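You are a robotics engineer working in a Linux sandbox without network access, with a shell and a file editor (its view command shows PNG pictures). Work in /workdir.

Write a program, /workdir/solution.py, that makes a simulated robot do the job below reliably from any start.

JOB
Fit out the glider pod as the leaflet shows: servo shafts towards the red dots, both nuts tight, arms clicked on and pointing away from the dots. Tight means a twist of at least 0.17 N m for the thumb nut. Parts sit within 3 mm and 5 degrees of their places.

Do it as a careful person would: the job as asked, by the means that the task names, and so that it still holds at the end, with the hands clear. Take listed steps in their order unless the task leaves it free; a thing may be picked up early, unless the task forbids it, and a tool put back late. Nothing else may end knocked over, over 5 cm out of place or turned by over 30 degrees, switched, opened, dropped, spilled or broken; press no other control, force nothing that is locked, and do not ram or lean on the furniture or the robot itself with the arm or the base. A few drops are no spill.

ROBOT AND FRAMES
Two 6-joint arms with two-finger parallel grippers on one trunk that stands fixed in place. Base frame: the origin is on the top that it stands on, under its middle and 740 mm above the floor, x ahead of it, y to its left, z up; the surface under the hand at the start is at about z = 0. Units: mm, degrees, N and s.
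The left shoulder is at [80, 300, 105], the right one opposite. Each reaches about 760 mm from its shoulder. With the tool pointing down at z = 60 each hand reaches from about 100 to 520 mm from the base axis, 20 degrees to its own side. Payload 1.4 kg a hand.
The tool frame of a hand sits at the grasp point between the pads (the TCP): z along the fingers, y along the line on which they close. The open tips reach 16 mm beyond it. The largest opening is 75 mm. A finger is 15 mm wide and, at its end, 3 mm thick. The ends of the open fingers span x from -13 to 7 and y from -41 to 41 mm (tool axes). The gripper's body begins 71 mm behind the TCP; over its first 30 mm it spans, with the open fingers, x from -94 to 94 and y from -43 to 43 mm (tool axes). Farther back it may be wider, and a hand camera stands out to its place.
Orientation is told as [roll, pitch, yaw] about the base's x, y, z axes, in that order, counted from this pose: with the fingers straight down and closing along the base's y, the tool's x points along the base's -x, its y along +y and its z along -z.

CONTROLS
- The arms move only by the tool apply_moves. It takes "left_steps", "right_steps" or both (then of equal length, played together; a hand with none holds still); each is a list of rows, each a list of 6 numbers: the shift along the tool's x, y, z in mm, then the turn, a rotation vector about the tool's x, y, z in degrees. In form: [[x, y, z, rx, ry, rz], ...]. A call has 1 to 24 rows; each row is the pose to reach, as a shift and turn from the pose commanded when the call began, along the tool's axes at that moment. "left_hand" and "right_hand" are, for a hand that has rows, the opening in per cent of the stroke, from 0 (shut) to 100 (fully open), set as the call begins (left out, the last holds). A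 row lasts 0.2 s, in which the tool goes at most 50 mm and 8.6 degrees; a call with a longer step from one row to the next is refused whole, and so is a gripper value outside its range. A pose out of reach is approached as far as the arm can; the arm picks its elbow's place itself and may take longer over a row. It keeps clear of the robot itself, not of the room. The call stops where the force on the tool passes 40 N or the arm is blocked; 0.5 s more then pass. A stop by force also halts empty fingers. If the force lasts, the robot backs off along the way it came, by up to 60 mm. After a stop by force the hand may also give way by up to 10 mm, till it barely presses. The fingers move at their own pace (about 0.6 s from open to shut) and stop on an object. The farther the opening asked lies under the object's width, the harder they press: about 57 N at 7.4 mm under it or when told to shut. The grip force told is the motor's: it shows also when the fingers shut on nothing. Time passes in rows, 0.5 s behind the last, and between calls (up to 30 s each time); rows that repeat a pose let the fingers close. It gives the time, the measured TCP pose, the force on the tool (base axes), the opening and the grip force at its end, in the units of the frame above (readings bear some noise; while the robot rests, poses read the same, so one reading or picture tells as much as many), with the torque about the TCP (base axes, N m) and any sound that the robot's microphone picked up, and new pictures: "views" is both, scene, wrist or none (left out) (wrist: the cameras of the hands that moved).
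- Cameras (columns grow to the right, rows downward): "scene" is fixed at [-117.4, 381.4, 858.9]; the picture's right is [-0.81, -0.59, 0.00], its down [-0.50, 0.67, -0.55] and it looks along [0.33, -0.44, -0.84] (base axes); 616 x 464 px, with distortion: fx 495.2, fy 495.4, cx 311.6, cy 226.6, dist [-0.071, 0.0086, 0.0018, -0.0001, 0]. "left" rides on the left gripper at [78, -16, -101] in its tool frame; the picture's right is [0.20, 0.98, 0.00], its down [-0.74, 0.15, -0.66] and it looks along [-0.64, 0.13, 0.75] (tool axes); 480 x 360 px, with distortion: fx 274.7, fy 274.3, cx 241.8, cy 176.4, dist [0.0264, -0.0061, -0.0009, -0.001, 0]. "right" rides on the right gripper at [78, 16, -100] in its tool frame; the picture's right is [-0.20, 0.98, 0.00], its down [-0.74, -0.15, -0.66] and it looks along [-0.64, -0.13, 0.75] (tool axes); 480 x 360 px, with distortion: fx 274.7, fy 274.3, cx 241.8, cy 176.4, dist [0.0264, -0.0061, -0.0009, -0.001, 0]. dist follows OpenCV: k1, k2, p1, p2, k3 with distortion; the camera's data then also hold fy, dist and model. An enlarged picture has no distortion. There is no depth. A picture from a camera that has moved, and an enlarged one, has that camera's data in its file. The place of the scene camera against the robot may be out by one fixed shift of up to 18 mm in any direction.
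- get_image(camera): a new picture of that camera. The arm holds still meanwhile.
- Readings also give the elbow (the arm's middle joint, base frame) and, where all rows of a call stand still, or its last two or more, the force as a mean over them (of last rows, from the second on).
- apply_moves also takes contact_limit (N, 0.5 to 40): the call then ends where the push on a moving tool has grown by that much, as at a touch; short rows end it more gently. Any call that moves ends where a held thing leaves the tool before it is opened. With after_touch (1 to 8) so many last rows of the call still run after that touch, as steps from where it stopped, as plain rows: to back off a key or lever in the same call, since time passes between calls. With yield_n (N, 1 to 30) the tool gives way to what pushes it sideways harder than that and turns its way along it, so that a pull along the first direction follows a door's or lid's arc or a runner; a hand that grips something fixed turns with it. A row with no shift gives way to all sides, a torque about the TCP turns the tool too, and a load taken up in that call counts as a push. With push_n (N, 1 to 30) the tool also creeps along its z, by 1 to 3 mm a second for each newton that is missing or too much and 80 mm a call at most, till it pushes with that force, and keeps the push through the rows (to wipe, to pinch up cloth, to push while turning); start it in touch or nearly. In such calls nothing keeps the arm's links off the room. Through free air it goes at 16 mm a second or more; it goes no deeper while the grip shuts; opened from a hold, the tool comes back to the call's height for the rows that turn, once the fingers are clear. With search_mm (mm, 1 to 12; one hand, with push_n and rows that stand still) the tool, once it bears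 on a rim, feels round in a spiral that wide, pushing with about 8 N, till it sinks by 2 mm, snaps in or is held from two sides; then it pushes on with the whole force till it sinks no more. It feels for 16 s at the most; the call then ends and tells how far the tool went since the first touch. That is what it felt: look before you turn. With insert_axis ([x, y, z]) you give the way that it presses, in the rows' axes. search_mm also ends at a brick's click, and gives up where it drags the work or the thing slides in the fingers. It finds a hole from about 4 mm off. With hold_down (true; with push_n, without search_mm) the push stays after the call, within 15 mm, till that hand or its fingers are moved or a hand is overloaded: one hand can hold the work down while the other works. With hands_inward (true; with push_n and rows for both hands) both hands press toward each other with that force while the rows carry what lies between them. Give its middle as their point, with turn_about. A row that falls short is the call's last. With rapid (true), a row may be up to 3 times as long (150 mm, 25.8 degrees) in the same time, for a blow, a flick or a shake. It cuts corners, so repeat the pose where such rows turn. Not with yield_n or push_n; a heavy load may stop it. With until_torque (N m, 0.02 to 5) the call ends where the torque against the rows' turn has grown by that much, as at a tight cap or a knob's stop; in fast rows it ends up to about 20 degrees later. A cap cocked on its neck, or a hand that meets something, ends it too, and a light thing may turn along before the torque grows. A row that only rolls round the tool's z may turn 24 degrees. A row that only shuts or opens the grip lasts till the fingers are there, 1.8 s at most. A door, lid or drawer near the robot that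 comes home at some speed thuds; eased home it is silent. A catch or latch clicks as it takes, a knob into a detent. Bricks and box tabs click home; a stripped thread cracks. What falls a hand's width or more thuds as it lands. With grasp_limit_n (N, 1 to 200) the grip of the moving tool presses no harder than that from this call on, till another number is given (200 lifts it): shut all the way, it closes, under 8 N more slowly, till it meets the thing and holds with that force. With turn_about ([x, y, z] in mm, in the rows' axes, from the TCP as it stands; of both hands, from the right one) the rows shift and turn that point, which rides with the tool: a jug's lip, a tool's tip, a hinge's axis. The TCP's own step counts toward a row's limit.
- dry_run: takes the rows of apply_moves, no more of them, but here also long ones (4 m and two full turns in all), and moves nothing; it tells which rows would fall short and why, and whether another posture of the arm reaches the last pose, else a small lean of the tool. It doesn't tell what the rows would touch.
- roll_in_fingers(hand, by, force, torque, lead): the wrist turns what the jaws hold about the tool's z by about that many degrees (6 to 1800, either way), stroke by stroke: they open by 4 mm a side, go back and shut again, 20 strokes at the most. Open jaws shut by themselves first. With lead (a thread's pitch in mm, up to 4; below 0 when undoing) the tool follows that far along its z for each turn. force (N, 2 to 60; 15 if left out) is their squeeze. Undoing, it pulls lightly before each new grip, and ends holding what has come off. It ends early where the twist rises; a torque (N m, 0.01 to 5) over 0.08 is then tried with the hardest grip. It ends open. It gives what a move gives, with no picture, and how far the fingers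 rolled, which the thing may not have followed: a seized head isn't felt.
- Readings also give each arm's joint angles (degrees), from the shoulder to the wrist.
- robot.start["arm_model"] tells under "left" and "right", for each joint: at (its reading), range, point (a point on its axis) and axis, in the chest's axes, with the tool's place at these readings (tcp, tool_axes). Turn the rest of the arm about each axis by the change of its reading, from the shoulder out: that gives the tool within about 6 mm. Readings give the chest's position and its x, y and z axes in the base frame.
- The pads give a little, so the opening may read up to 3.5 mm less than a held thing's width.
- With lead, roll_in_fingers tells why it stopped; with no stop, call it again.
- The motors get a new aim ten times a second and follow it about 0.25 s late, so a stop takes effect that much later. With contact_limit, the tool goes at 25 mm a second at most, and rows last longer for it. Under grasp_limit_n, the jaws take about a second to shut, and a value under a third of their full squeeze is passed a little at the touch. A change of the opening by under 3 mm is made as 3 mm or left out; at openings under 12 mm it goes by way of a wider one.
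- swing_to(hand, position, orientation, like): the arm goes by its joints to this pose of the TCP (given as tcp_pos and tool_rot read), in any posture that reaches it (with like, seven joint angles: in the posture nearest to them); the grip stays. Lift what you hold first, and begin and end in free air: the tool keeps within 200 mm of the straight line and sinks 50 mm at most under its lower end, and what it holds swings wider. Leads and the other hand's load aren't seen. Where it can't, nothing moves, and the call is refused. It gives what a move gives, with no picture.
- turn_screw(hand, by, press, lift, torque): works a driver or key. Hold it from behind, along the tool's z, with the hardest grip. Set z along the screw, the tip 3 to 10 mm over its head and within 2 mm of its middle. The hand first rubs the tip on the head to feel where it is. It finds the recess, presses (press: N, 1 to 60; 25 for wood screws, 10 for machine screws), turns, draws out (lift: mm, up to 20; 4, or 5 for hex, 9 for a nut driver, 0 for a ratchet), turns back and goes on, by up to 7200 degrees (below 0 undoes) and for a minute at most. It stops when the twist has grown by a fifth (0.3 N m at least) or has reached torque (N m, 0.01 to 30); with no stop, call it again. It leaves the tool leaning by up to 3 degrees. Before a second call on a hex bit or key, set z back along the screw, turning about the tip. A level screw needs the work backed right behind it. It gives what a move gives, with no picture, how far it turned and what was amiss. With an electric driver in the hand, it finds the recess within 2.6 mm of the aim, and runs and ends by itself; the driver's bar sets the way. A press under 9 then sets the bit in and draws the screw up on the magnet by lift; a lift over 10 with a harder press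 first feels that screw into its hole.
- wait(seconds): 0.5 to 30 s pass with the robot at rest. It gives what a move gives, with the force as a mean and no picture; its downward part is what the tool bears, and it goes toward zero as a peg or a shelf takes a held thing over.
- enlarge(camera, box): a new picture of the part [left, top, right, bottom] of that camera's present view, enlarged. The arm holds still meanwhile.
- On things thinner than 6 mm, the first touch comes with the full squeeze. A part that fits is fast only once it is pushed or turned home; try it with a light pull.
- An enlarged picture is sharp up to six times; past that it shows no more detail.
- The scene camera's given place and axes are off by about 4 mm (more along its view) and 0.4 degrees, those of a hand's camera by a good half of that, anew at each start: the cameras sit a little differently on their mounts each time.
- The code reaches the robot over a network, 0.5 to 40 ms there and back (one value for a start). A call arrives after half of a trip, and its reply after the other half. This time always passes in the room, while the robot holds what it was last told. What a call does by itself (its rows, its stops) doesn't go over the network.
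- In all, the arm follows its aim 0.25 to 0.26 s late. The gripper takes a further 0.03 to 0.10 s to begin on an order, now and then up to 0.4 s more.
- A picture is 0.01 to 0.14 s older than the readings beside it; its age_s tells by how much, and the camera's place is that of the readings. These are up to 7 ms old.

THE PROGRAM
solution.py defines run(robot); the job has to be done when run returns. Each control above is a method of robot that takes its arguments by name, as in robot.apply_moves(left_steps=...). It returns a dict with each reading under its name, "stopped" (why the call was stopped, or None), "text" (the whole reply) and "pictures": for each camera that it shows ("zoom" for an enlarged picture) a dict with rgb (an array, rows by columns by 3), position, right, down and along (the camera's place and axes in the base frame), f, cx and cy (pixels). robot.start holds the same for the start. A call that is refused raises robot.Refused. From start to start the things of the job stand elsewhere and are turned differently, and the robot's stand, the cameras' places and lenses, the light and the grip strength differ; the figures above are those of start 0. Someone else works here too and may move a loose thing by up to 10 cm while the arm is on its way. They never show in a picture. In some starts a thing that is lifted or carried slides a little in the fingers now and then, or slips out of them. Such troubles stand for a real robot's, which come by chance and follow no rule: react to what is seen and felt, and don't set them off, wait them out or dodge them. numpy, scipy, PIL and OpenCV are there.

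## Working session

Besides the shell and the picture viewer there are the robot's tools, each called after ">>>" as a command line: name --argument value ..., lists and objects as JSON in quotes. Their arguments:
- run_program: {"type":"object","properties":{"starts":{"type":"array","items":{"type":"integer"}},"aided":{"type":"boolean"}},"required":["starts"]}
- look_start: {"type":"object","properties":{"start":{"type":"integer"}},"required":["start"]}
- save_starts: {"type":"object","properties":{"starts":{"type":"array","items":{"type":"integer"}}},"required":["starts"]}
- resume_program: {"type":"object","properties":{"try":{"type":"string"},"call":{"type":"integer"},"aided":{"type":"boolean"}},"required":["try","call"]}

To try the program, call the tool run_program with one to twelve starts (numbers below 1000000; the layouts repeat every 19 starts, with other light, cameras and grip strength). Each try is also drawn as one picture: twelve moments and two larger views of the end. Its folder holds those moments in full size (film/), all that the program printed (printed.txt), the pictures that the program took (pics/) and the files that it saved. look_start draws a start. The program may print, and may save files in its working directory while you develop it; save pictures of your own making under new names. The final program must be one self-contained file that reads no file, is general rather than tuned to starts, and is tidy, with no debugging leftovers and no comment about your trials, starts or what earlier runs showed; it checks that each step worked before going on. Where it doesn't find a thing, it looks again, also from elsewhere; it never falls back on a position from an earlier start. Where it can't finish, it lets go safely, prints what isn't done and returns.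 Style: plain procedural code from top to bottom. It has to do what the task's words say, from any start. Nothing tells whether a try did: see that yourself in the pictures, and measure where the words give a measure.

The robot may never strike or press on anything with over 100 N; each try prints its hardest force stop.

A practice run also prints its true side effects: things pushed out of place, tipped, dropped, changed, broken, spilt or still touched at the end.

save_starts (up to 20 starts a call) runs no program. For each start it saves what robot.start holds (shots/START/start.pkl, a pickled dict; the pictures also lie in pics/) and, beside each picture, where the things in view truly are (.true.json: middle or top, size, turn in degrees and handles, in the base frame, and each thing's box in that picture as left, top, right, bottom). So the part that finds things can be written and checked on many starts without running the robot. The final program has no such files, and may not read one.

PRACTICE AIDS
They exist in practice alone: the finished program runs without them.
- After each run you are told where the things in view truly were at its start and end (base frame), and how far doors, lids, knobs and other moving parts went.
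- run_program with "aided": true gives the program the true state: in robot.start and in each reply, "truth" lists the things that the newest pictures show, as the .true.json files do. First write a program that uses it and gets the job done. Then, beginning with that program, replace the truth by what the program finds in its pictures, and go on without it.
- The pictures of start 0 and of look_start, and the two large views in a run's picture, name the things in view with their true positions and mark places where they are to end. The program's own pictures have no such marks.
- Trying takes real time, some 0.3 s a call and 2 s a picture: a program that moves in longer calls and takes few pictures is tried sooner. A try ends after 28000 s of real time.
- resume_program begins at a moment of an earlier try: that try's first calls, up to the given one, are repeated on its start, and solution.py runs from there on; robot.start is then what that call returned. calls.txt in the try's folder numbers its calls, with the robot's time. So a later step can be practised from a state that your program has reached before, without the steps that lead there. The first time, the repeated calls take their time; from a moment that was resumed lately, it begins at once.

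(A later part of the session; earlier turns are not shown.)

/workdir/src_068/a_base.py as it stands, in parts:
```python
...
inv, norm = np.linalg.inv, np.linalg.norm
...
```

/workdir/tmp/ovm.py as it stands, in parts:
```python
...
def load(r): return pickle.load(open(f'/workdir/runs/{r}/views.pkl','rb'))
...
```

View /workdir/tmp/ends_068.png

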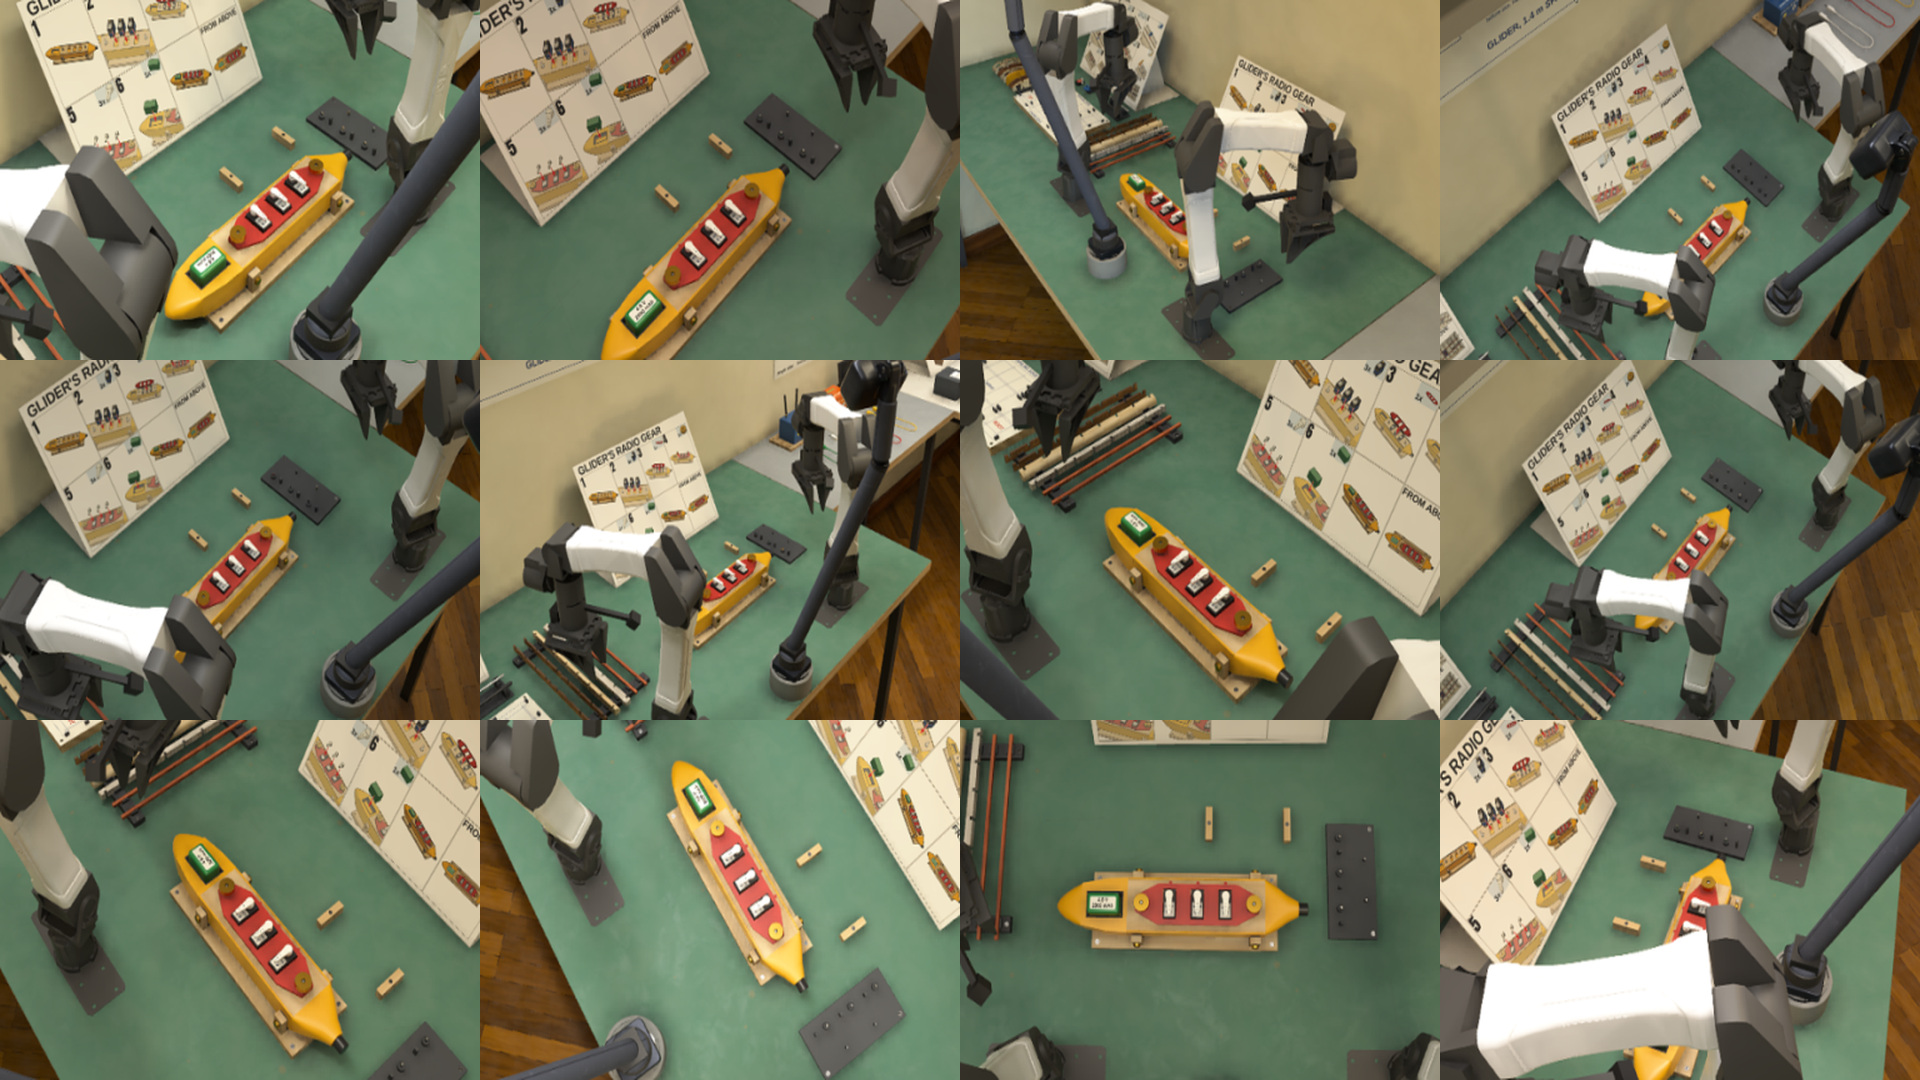

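```bash
cd /workdir; python - <<'EOF'
from PIL import Image, ImageDraw
import glob
out=Image.new('RGB',(6*320,4*240))
for k,s in enumerate(range(630,642)):
    fs=sorted(glob.glob('runs/068_start%d/pics/*zoom*.png'%s),key=lambda f:int(f.split('/')[-1].split('_')[0]))
    for j,f in enumerate((fs[-7],fs[-2])):
        t=Image.open(f).convert('RGB').resize((320,240));ImageDraw.Draw(t).text((4,4),'%d %s'%(s,f.split('/')[-1]),fill=(255,255,0))
        out.paste(t,(((k%3)*2+j)*320,(k//3)*240))
out.save('tmp/bat_068.png')
EOF
ls tmp | grep -i leaf; ls runs/068_start630/pics | tail -5
```

```text
990_zoom.png
993_right.json
993_right.png
994_zoom.json
994_zoom.png
```

View /workdir/tmp/bat_068.png

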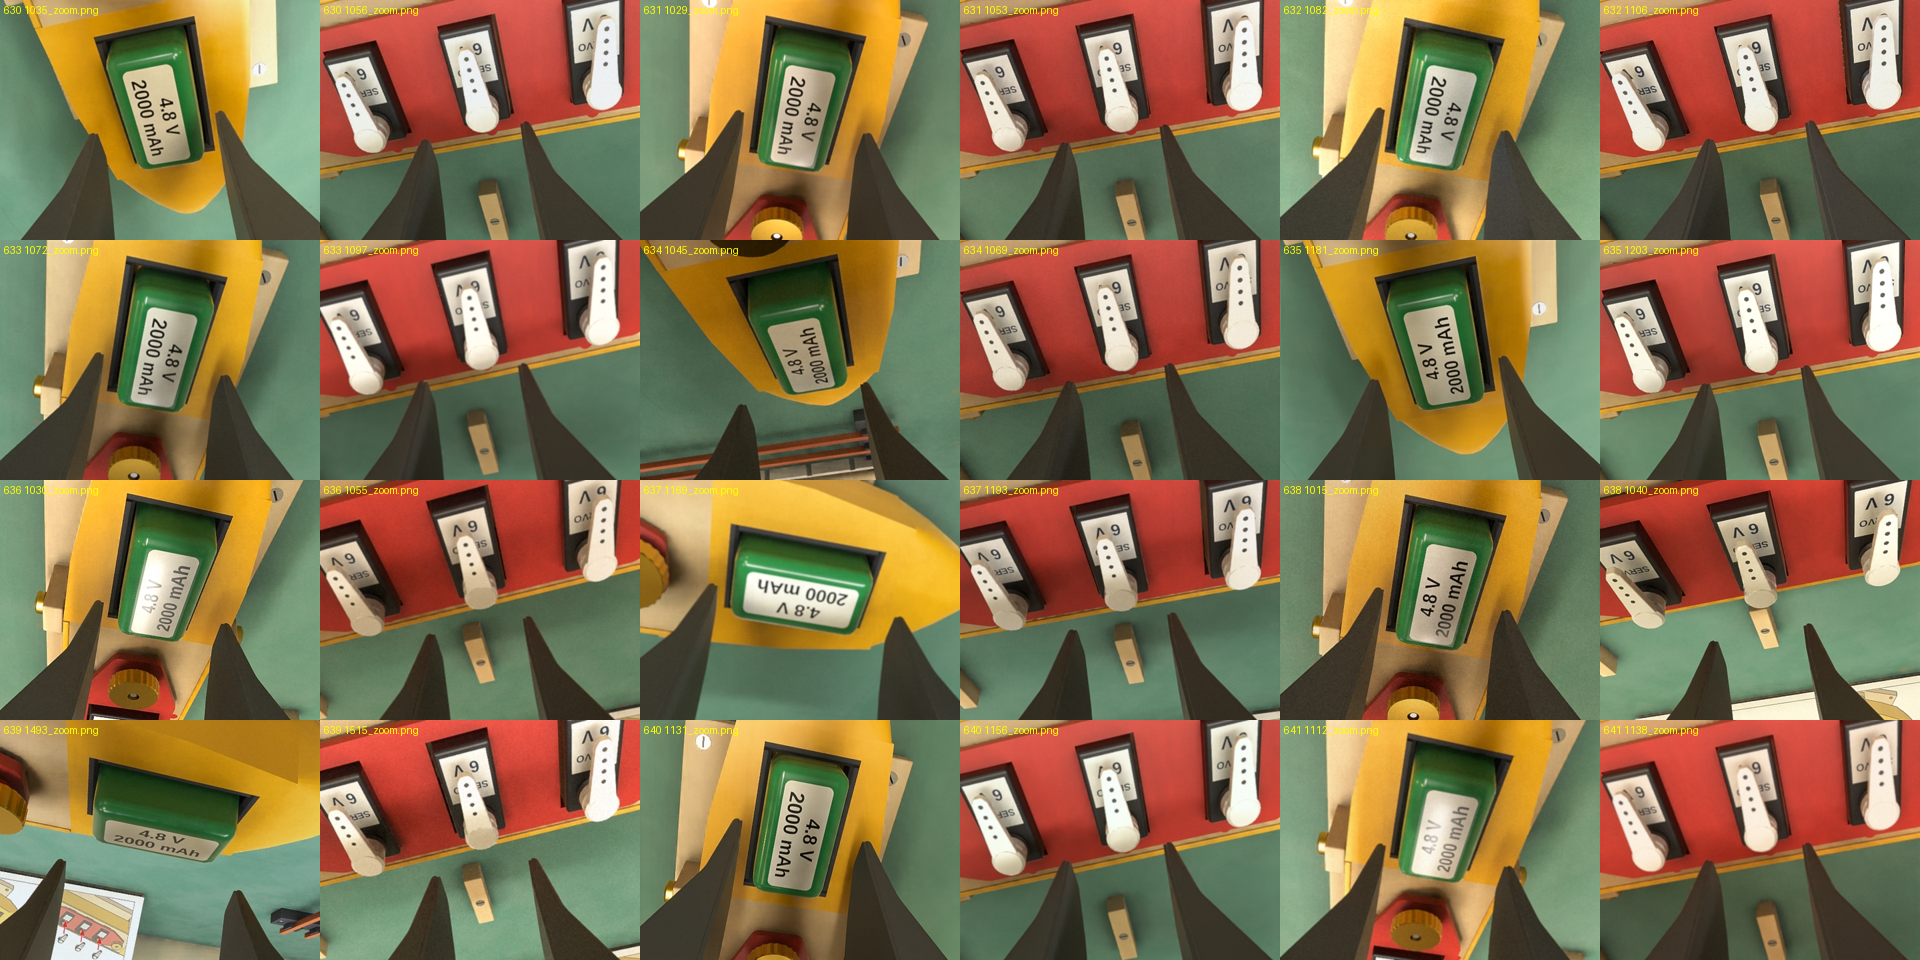

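```bash
cd /workdir; ls start0/pics pics 2>/dev/null | head -20; ls tmp/*.png | head -80 | tr '\n' ' '; python - <<'EOF'
from PIL import Image
im=Image.open('runs/068_start630/film.png');print(im.size)
EOF
cat tmp/seq.py; for s in 630 631 632 633 634 635 636 637 638 639 640 641; do echo $s $(cat runs/068_start$s/printed.txt | tr '\n' ' '); done
```

```text
pics:

start0/pics:
000_left.json
000_left.png
000_right.json
000_right.png
000_scene.json
000_scene.png
tmp/a.png tmp/b.png tmp/bat_068.png tmp/c0.png tmp/c1.png tmp/ends_068.png tmp/m.png tmp/m0.png tmp/m12.png tmp/m18.png tmp/m2.png tmp/m6.png tmp/seq.png tmp/seq614.png (1280, 1000)
import sys,glob,json,os
from PIL import Image, ImageDraw
run,t0,t1=sys.argv[1],float(sys.argv[2]),float(sys.argv[3]); kind=sys.argv[4] if len(sys.argv)>4 else 'zoom'; cols=int(sys.argv[5]) if len(sys.argv)>5 else 8
T={int(l.split()[0]):float(l.split()[1]) for l in open(f'runs/{run}/calls.txt')}
fs=[]
for f in glob.glob(f'runs/{run}/pics/*.png'):
    n,k=os.path.basename(f)[:-4].split('_'); n=int(n)
    if n in T and t0<=T[n]<=t1 and (k==kind or kind=='hand' and k in('left','right')): fs.append((n,f))
fs.sort(); w=1600//cols; h=w*3//4
M=Image.new('RGB',(cols*w,-(-len(fs)//cols)*h))
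for i,(n,f) in enumerate(fs):
    im=Image.open(f).convert('RGB').resize((w,h)); d=ImageDraw.Draw(im); p=json.load(open(f[:-3]+'json'))['position']
    d.rectangle((0,0,w,11),fill=(0,0,0)); d.text((1,0),f'{n} {T[n]:.0f}s {p[0]:.0f},{p[1]:.0f},{p[2]:.0f}',fill=(255,255,0)); M.paste(im,(i%cols*w,i//cols*h))
M.save('tmp/seq.png'); print(len(fs))
630 The pod is fitted out.
631 The pod is fitted out.
632 The pod is fitted out.
633 The pod is fitted out.
634 The pod is fitted out.
635 The pod is fitted out.
636 The pod is fitted out.
637 The pod is fitted out.
638 The pod is fitted out.
639 The pod is fitted out.
640 The pod is fitted out.
641 The pod is fitted out.
```

View /workdir/runs/068_start639/film.png

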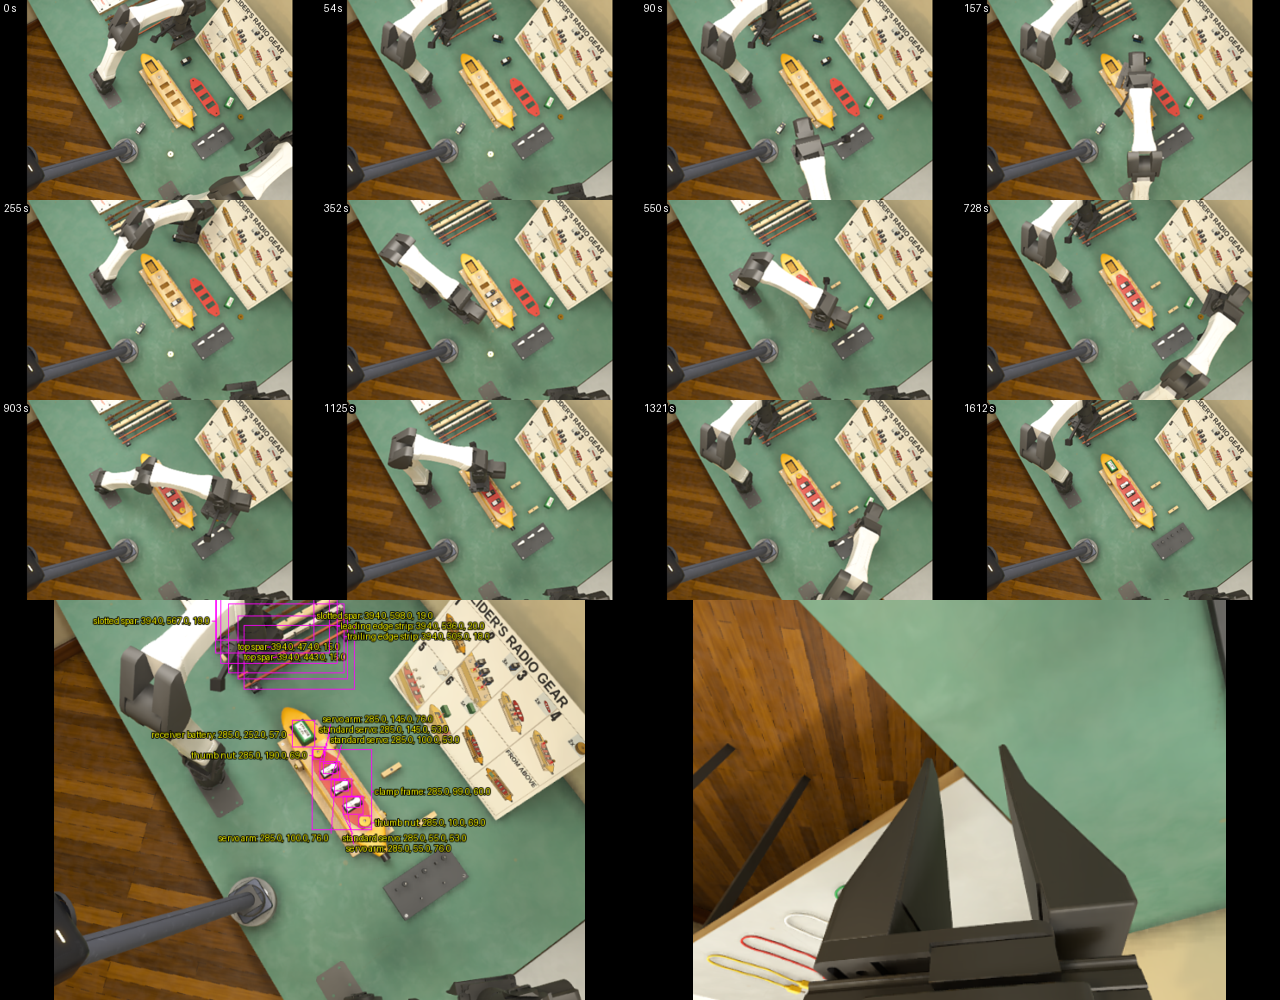

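```bash
cd /workdir; python tmp/seq.py 068_start639 680 1080 zoom 10; python - <<'EOF'
import glob,json,numpy as np
from PIL import Image
# the hand picture that looks most squarely at the leaflet
best=[]
for run,leaf in (('068_start641',(538,-63,133)),('068_start632',(544,-6,133)),('068_start638',(654,115,133))):
    for f in glob.glob('runs/%s/pics/*.json'%run):
        if 'zoom' in f or 'scene' in f: continue
        d=json.load(open(f));v=np.array(leaf)-d['position'];c=v@d['along']/np.linalg.norm(v)
        best.append((c,np.linalg.norm(v),f))
best.sort(reverse=True);print(best[:5])
ims=[Image.open(f).convert('RGB').crop((280,30,640,330)).resize((1080,900),Image.LANCZOS) for f in [sorted(glob.glob('runs/068_start636/film/*'))[1]]]
ims.append(Image.open(best[0][2][:-4]+'png').convert('RGB').resize((960,720),Image.LANCZOS))
out=Image.new('RGB',(2040,900));out.paste(ims[0],(0,0));out.paste(ims[1],(1080,0));out.save('tmp/leaf.png')
EOF
```

```text
36
[(np.float64(0.921084183477798), np.float64(475.54270050122733), 'runs/068_start638/pics/1039_right.json'), (np.float64(0.9179270121760621), np.float64(475.97820328246127), 'runs/068_start638/pics/924_right.json'), (np.float64(0.9164909806863928), np.float64(473.5787685274753), 'runs/068_start638/pics/1044_left.json'), (np.float64(0.9134652111965662), np.float64(473.5633220594686), 'runs/068_start638/pics/976_left.json'), (np.float64(0.9121825021519291), np.float64(473.5294077457069), 'runs/068_start638/pics/955_left.json')]
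```

View /workdir/tmp/seq.png

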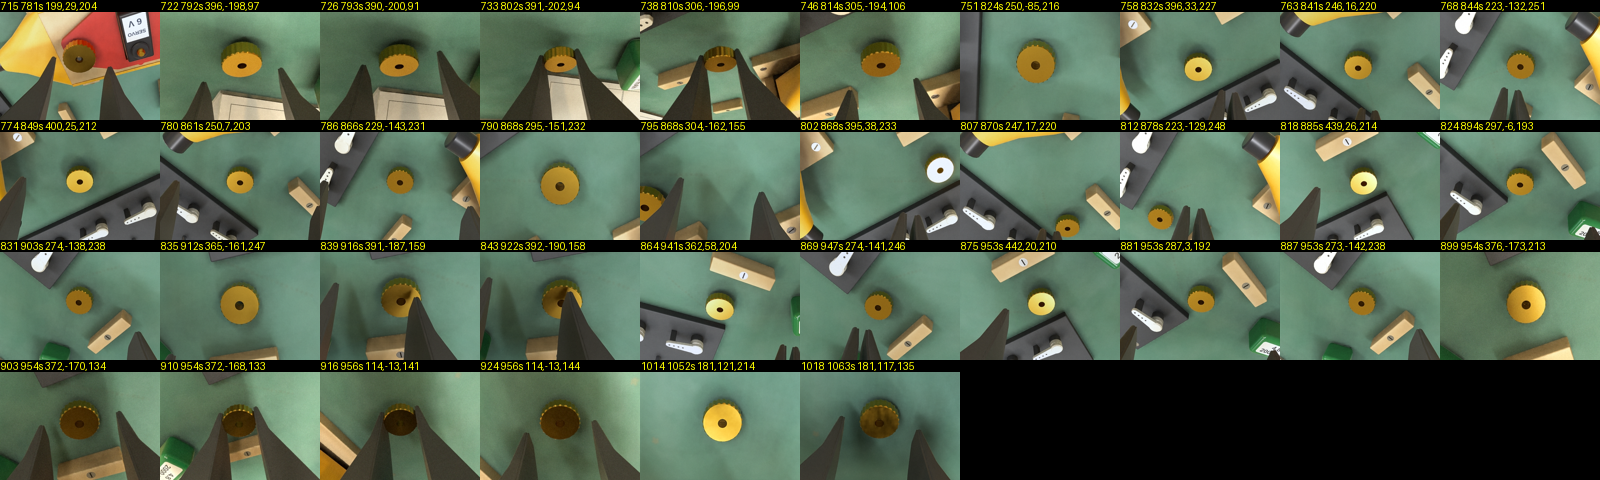

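View /workdir/tmp/leaf.png

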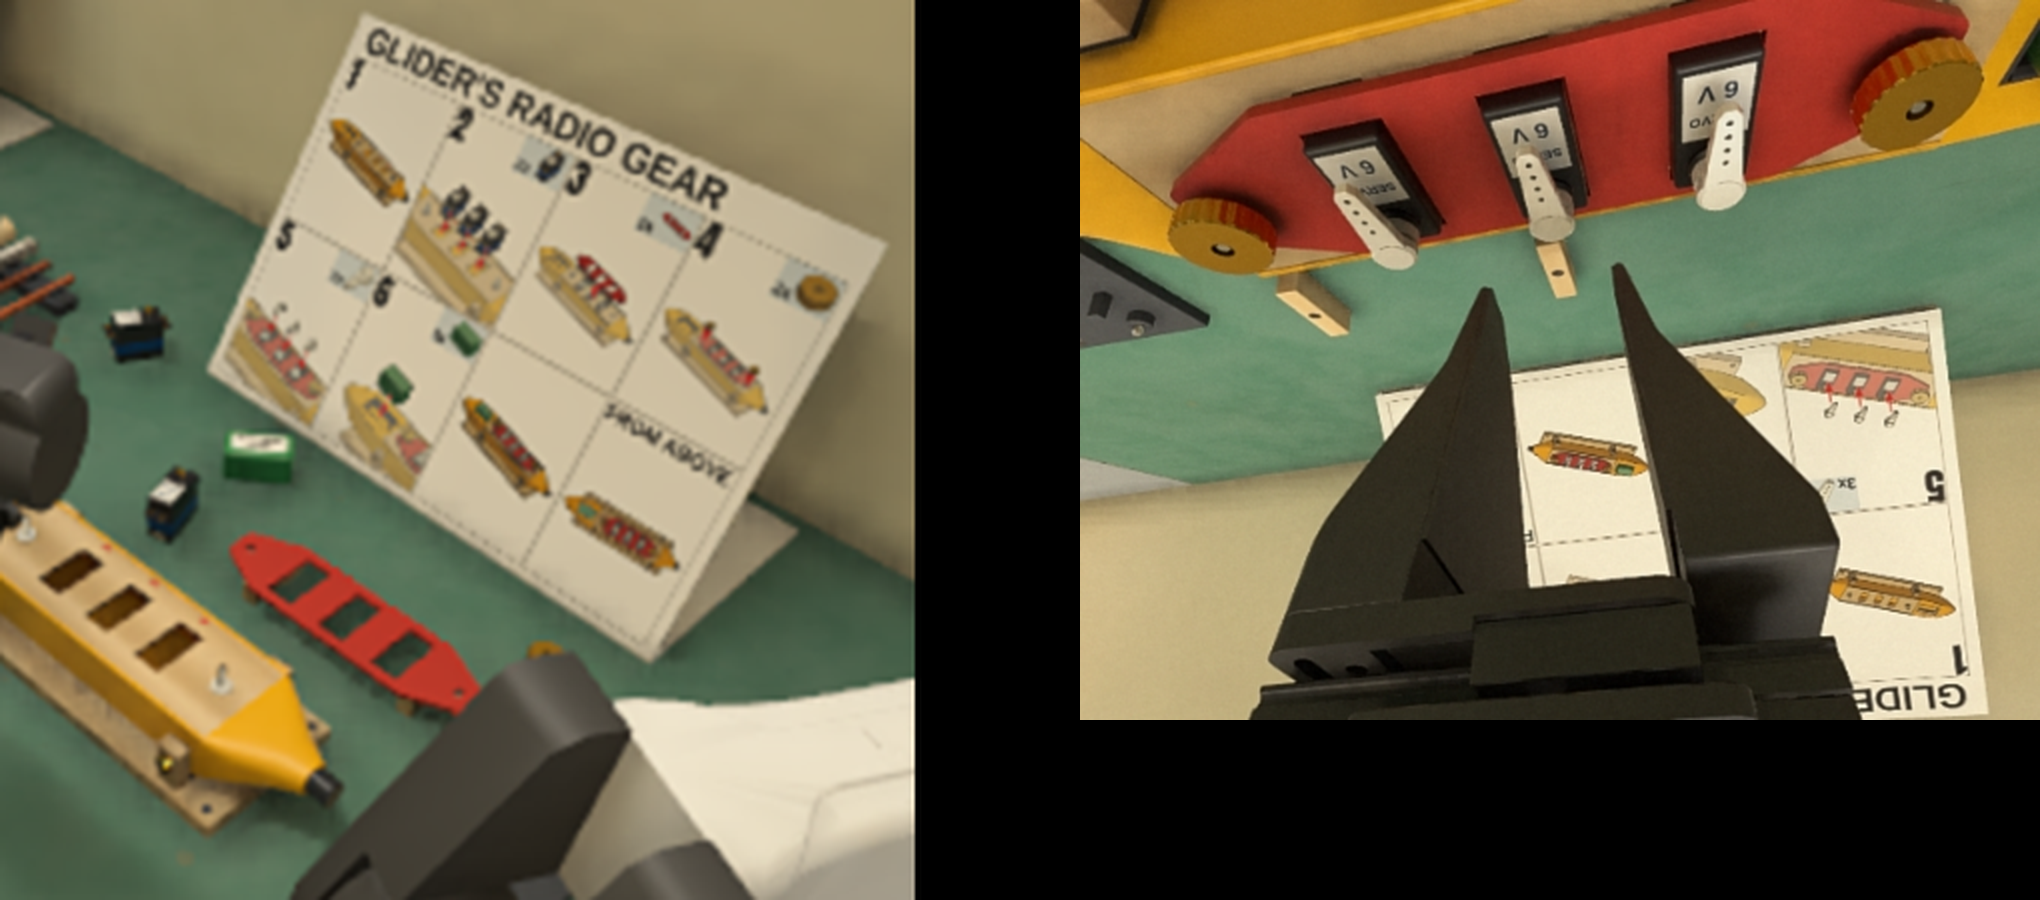

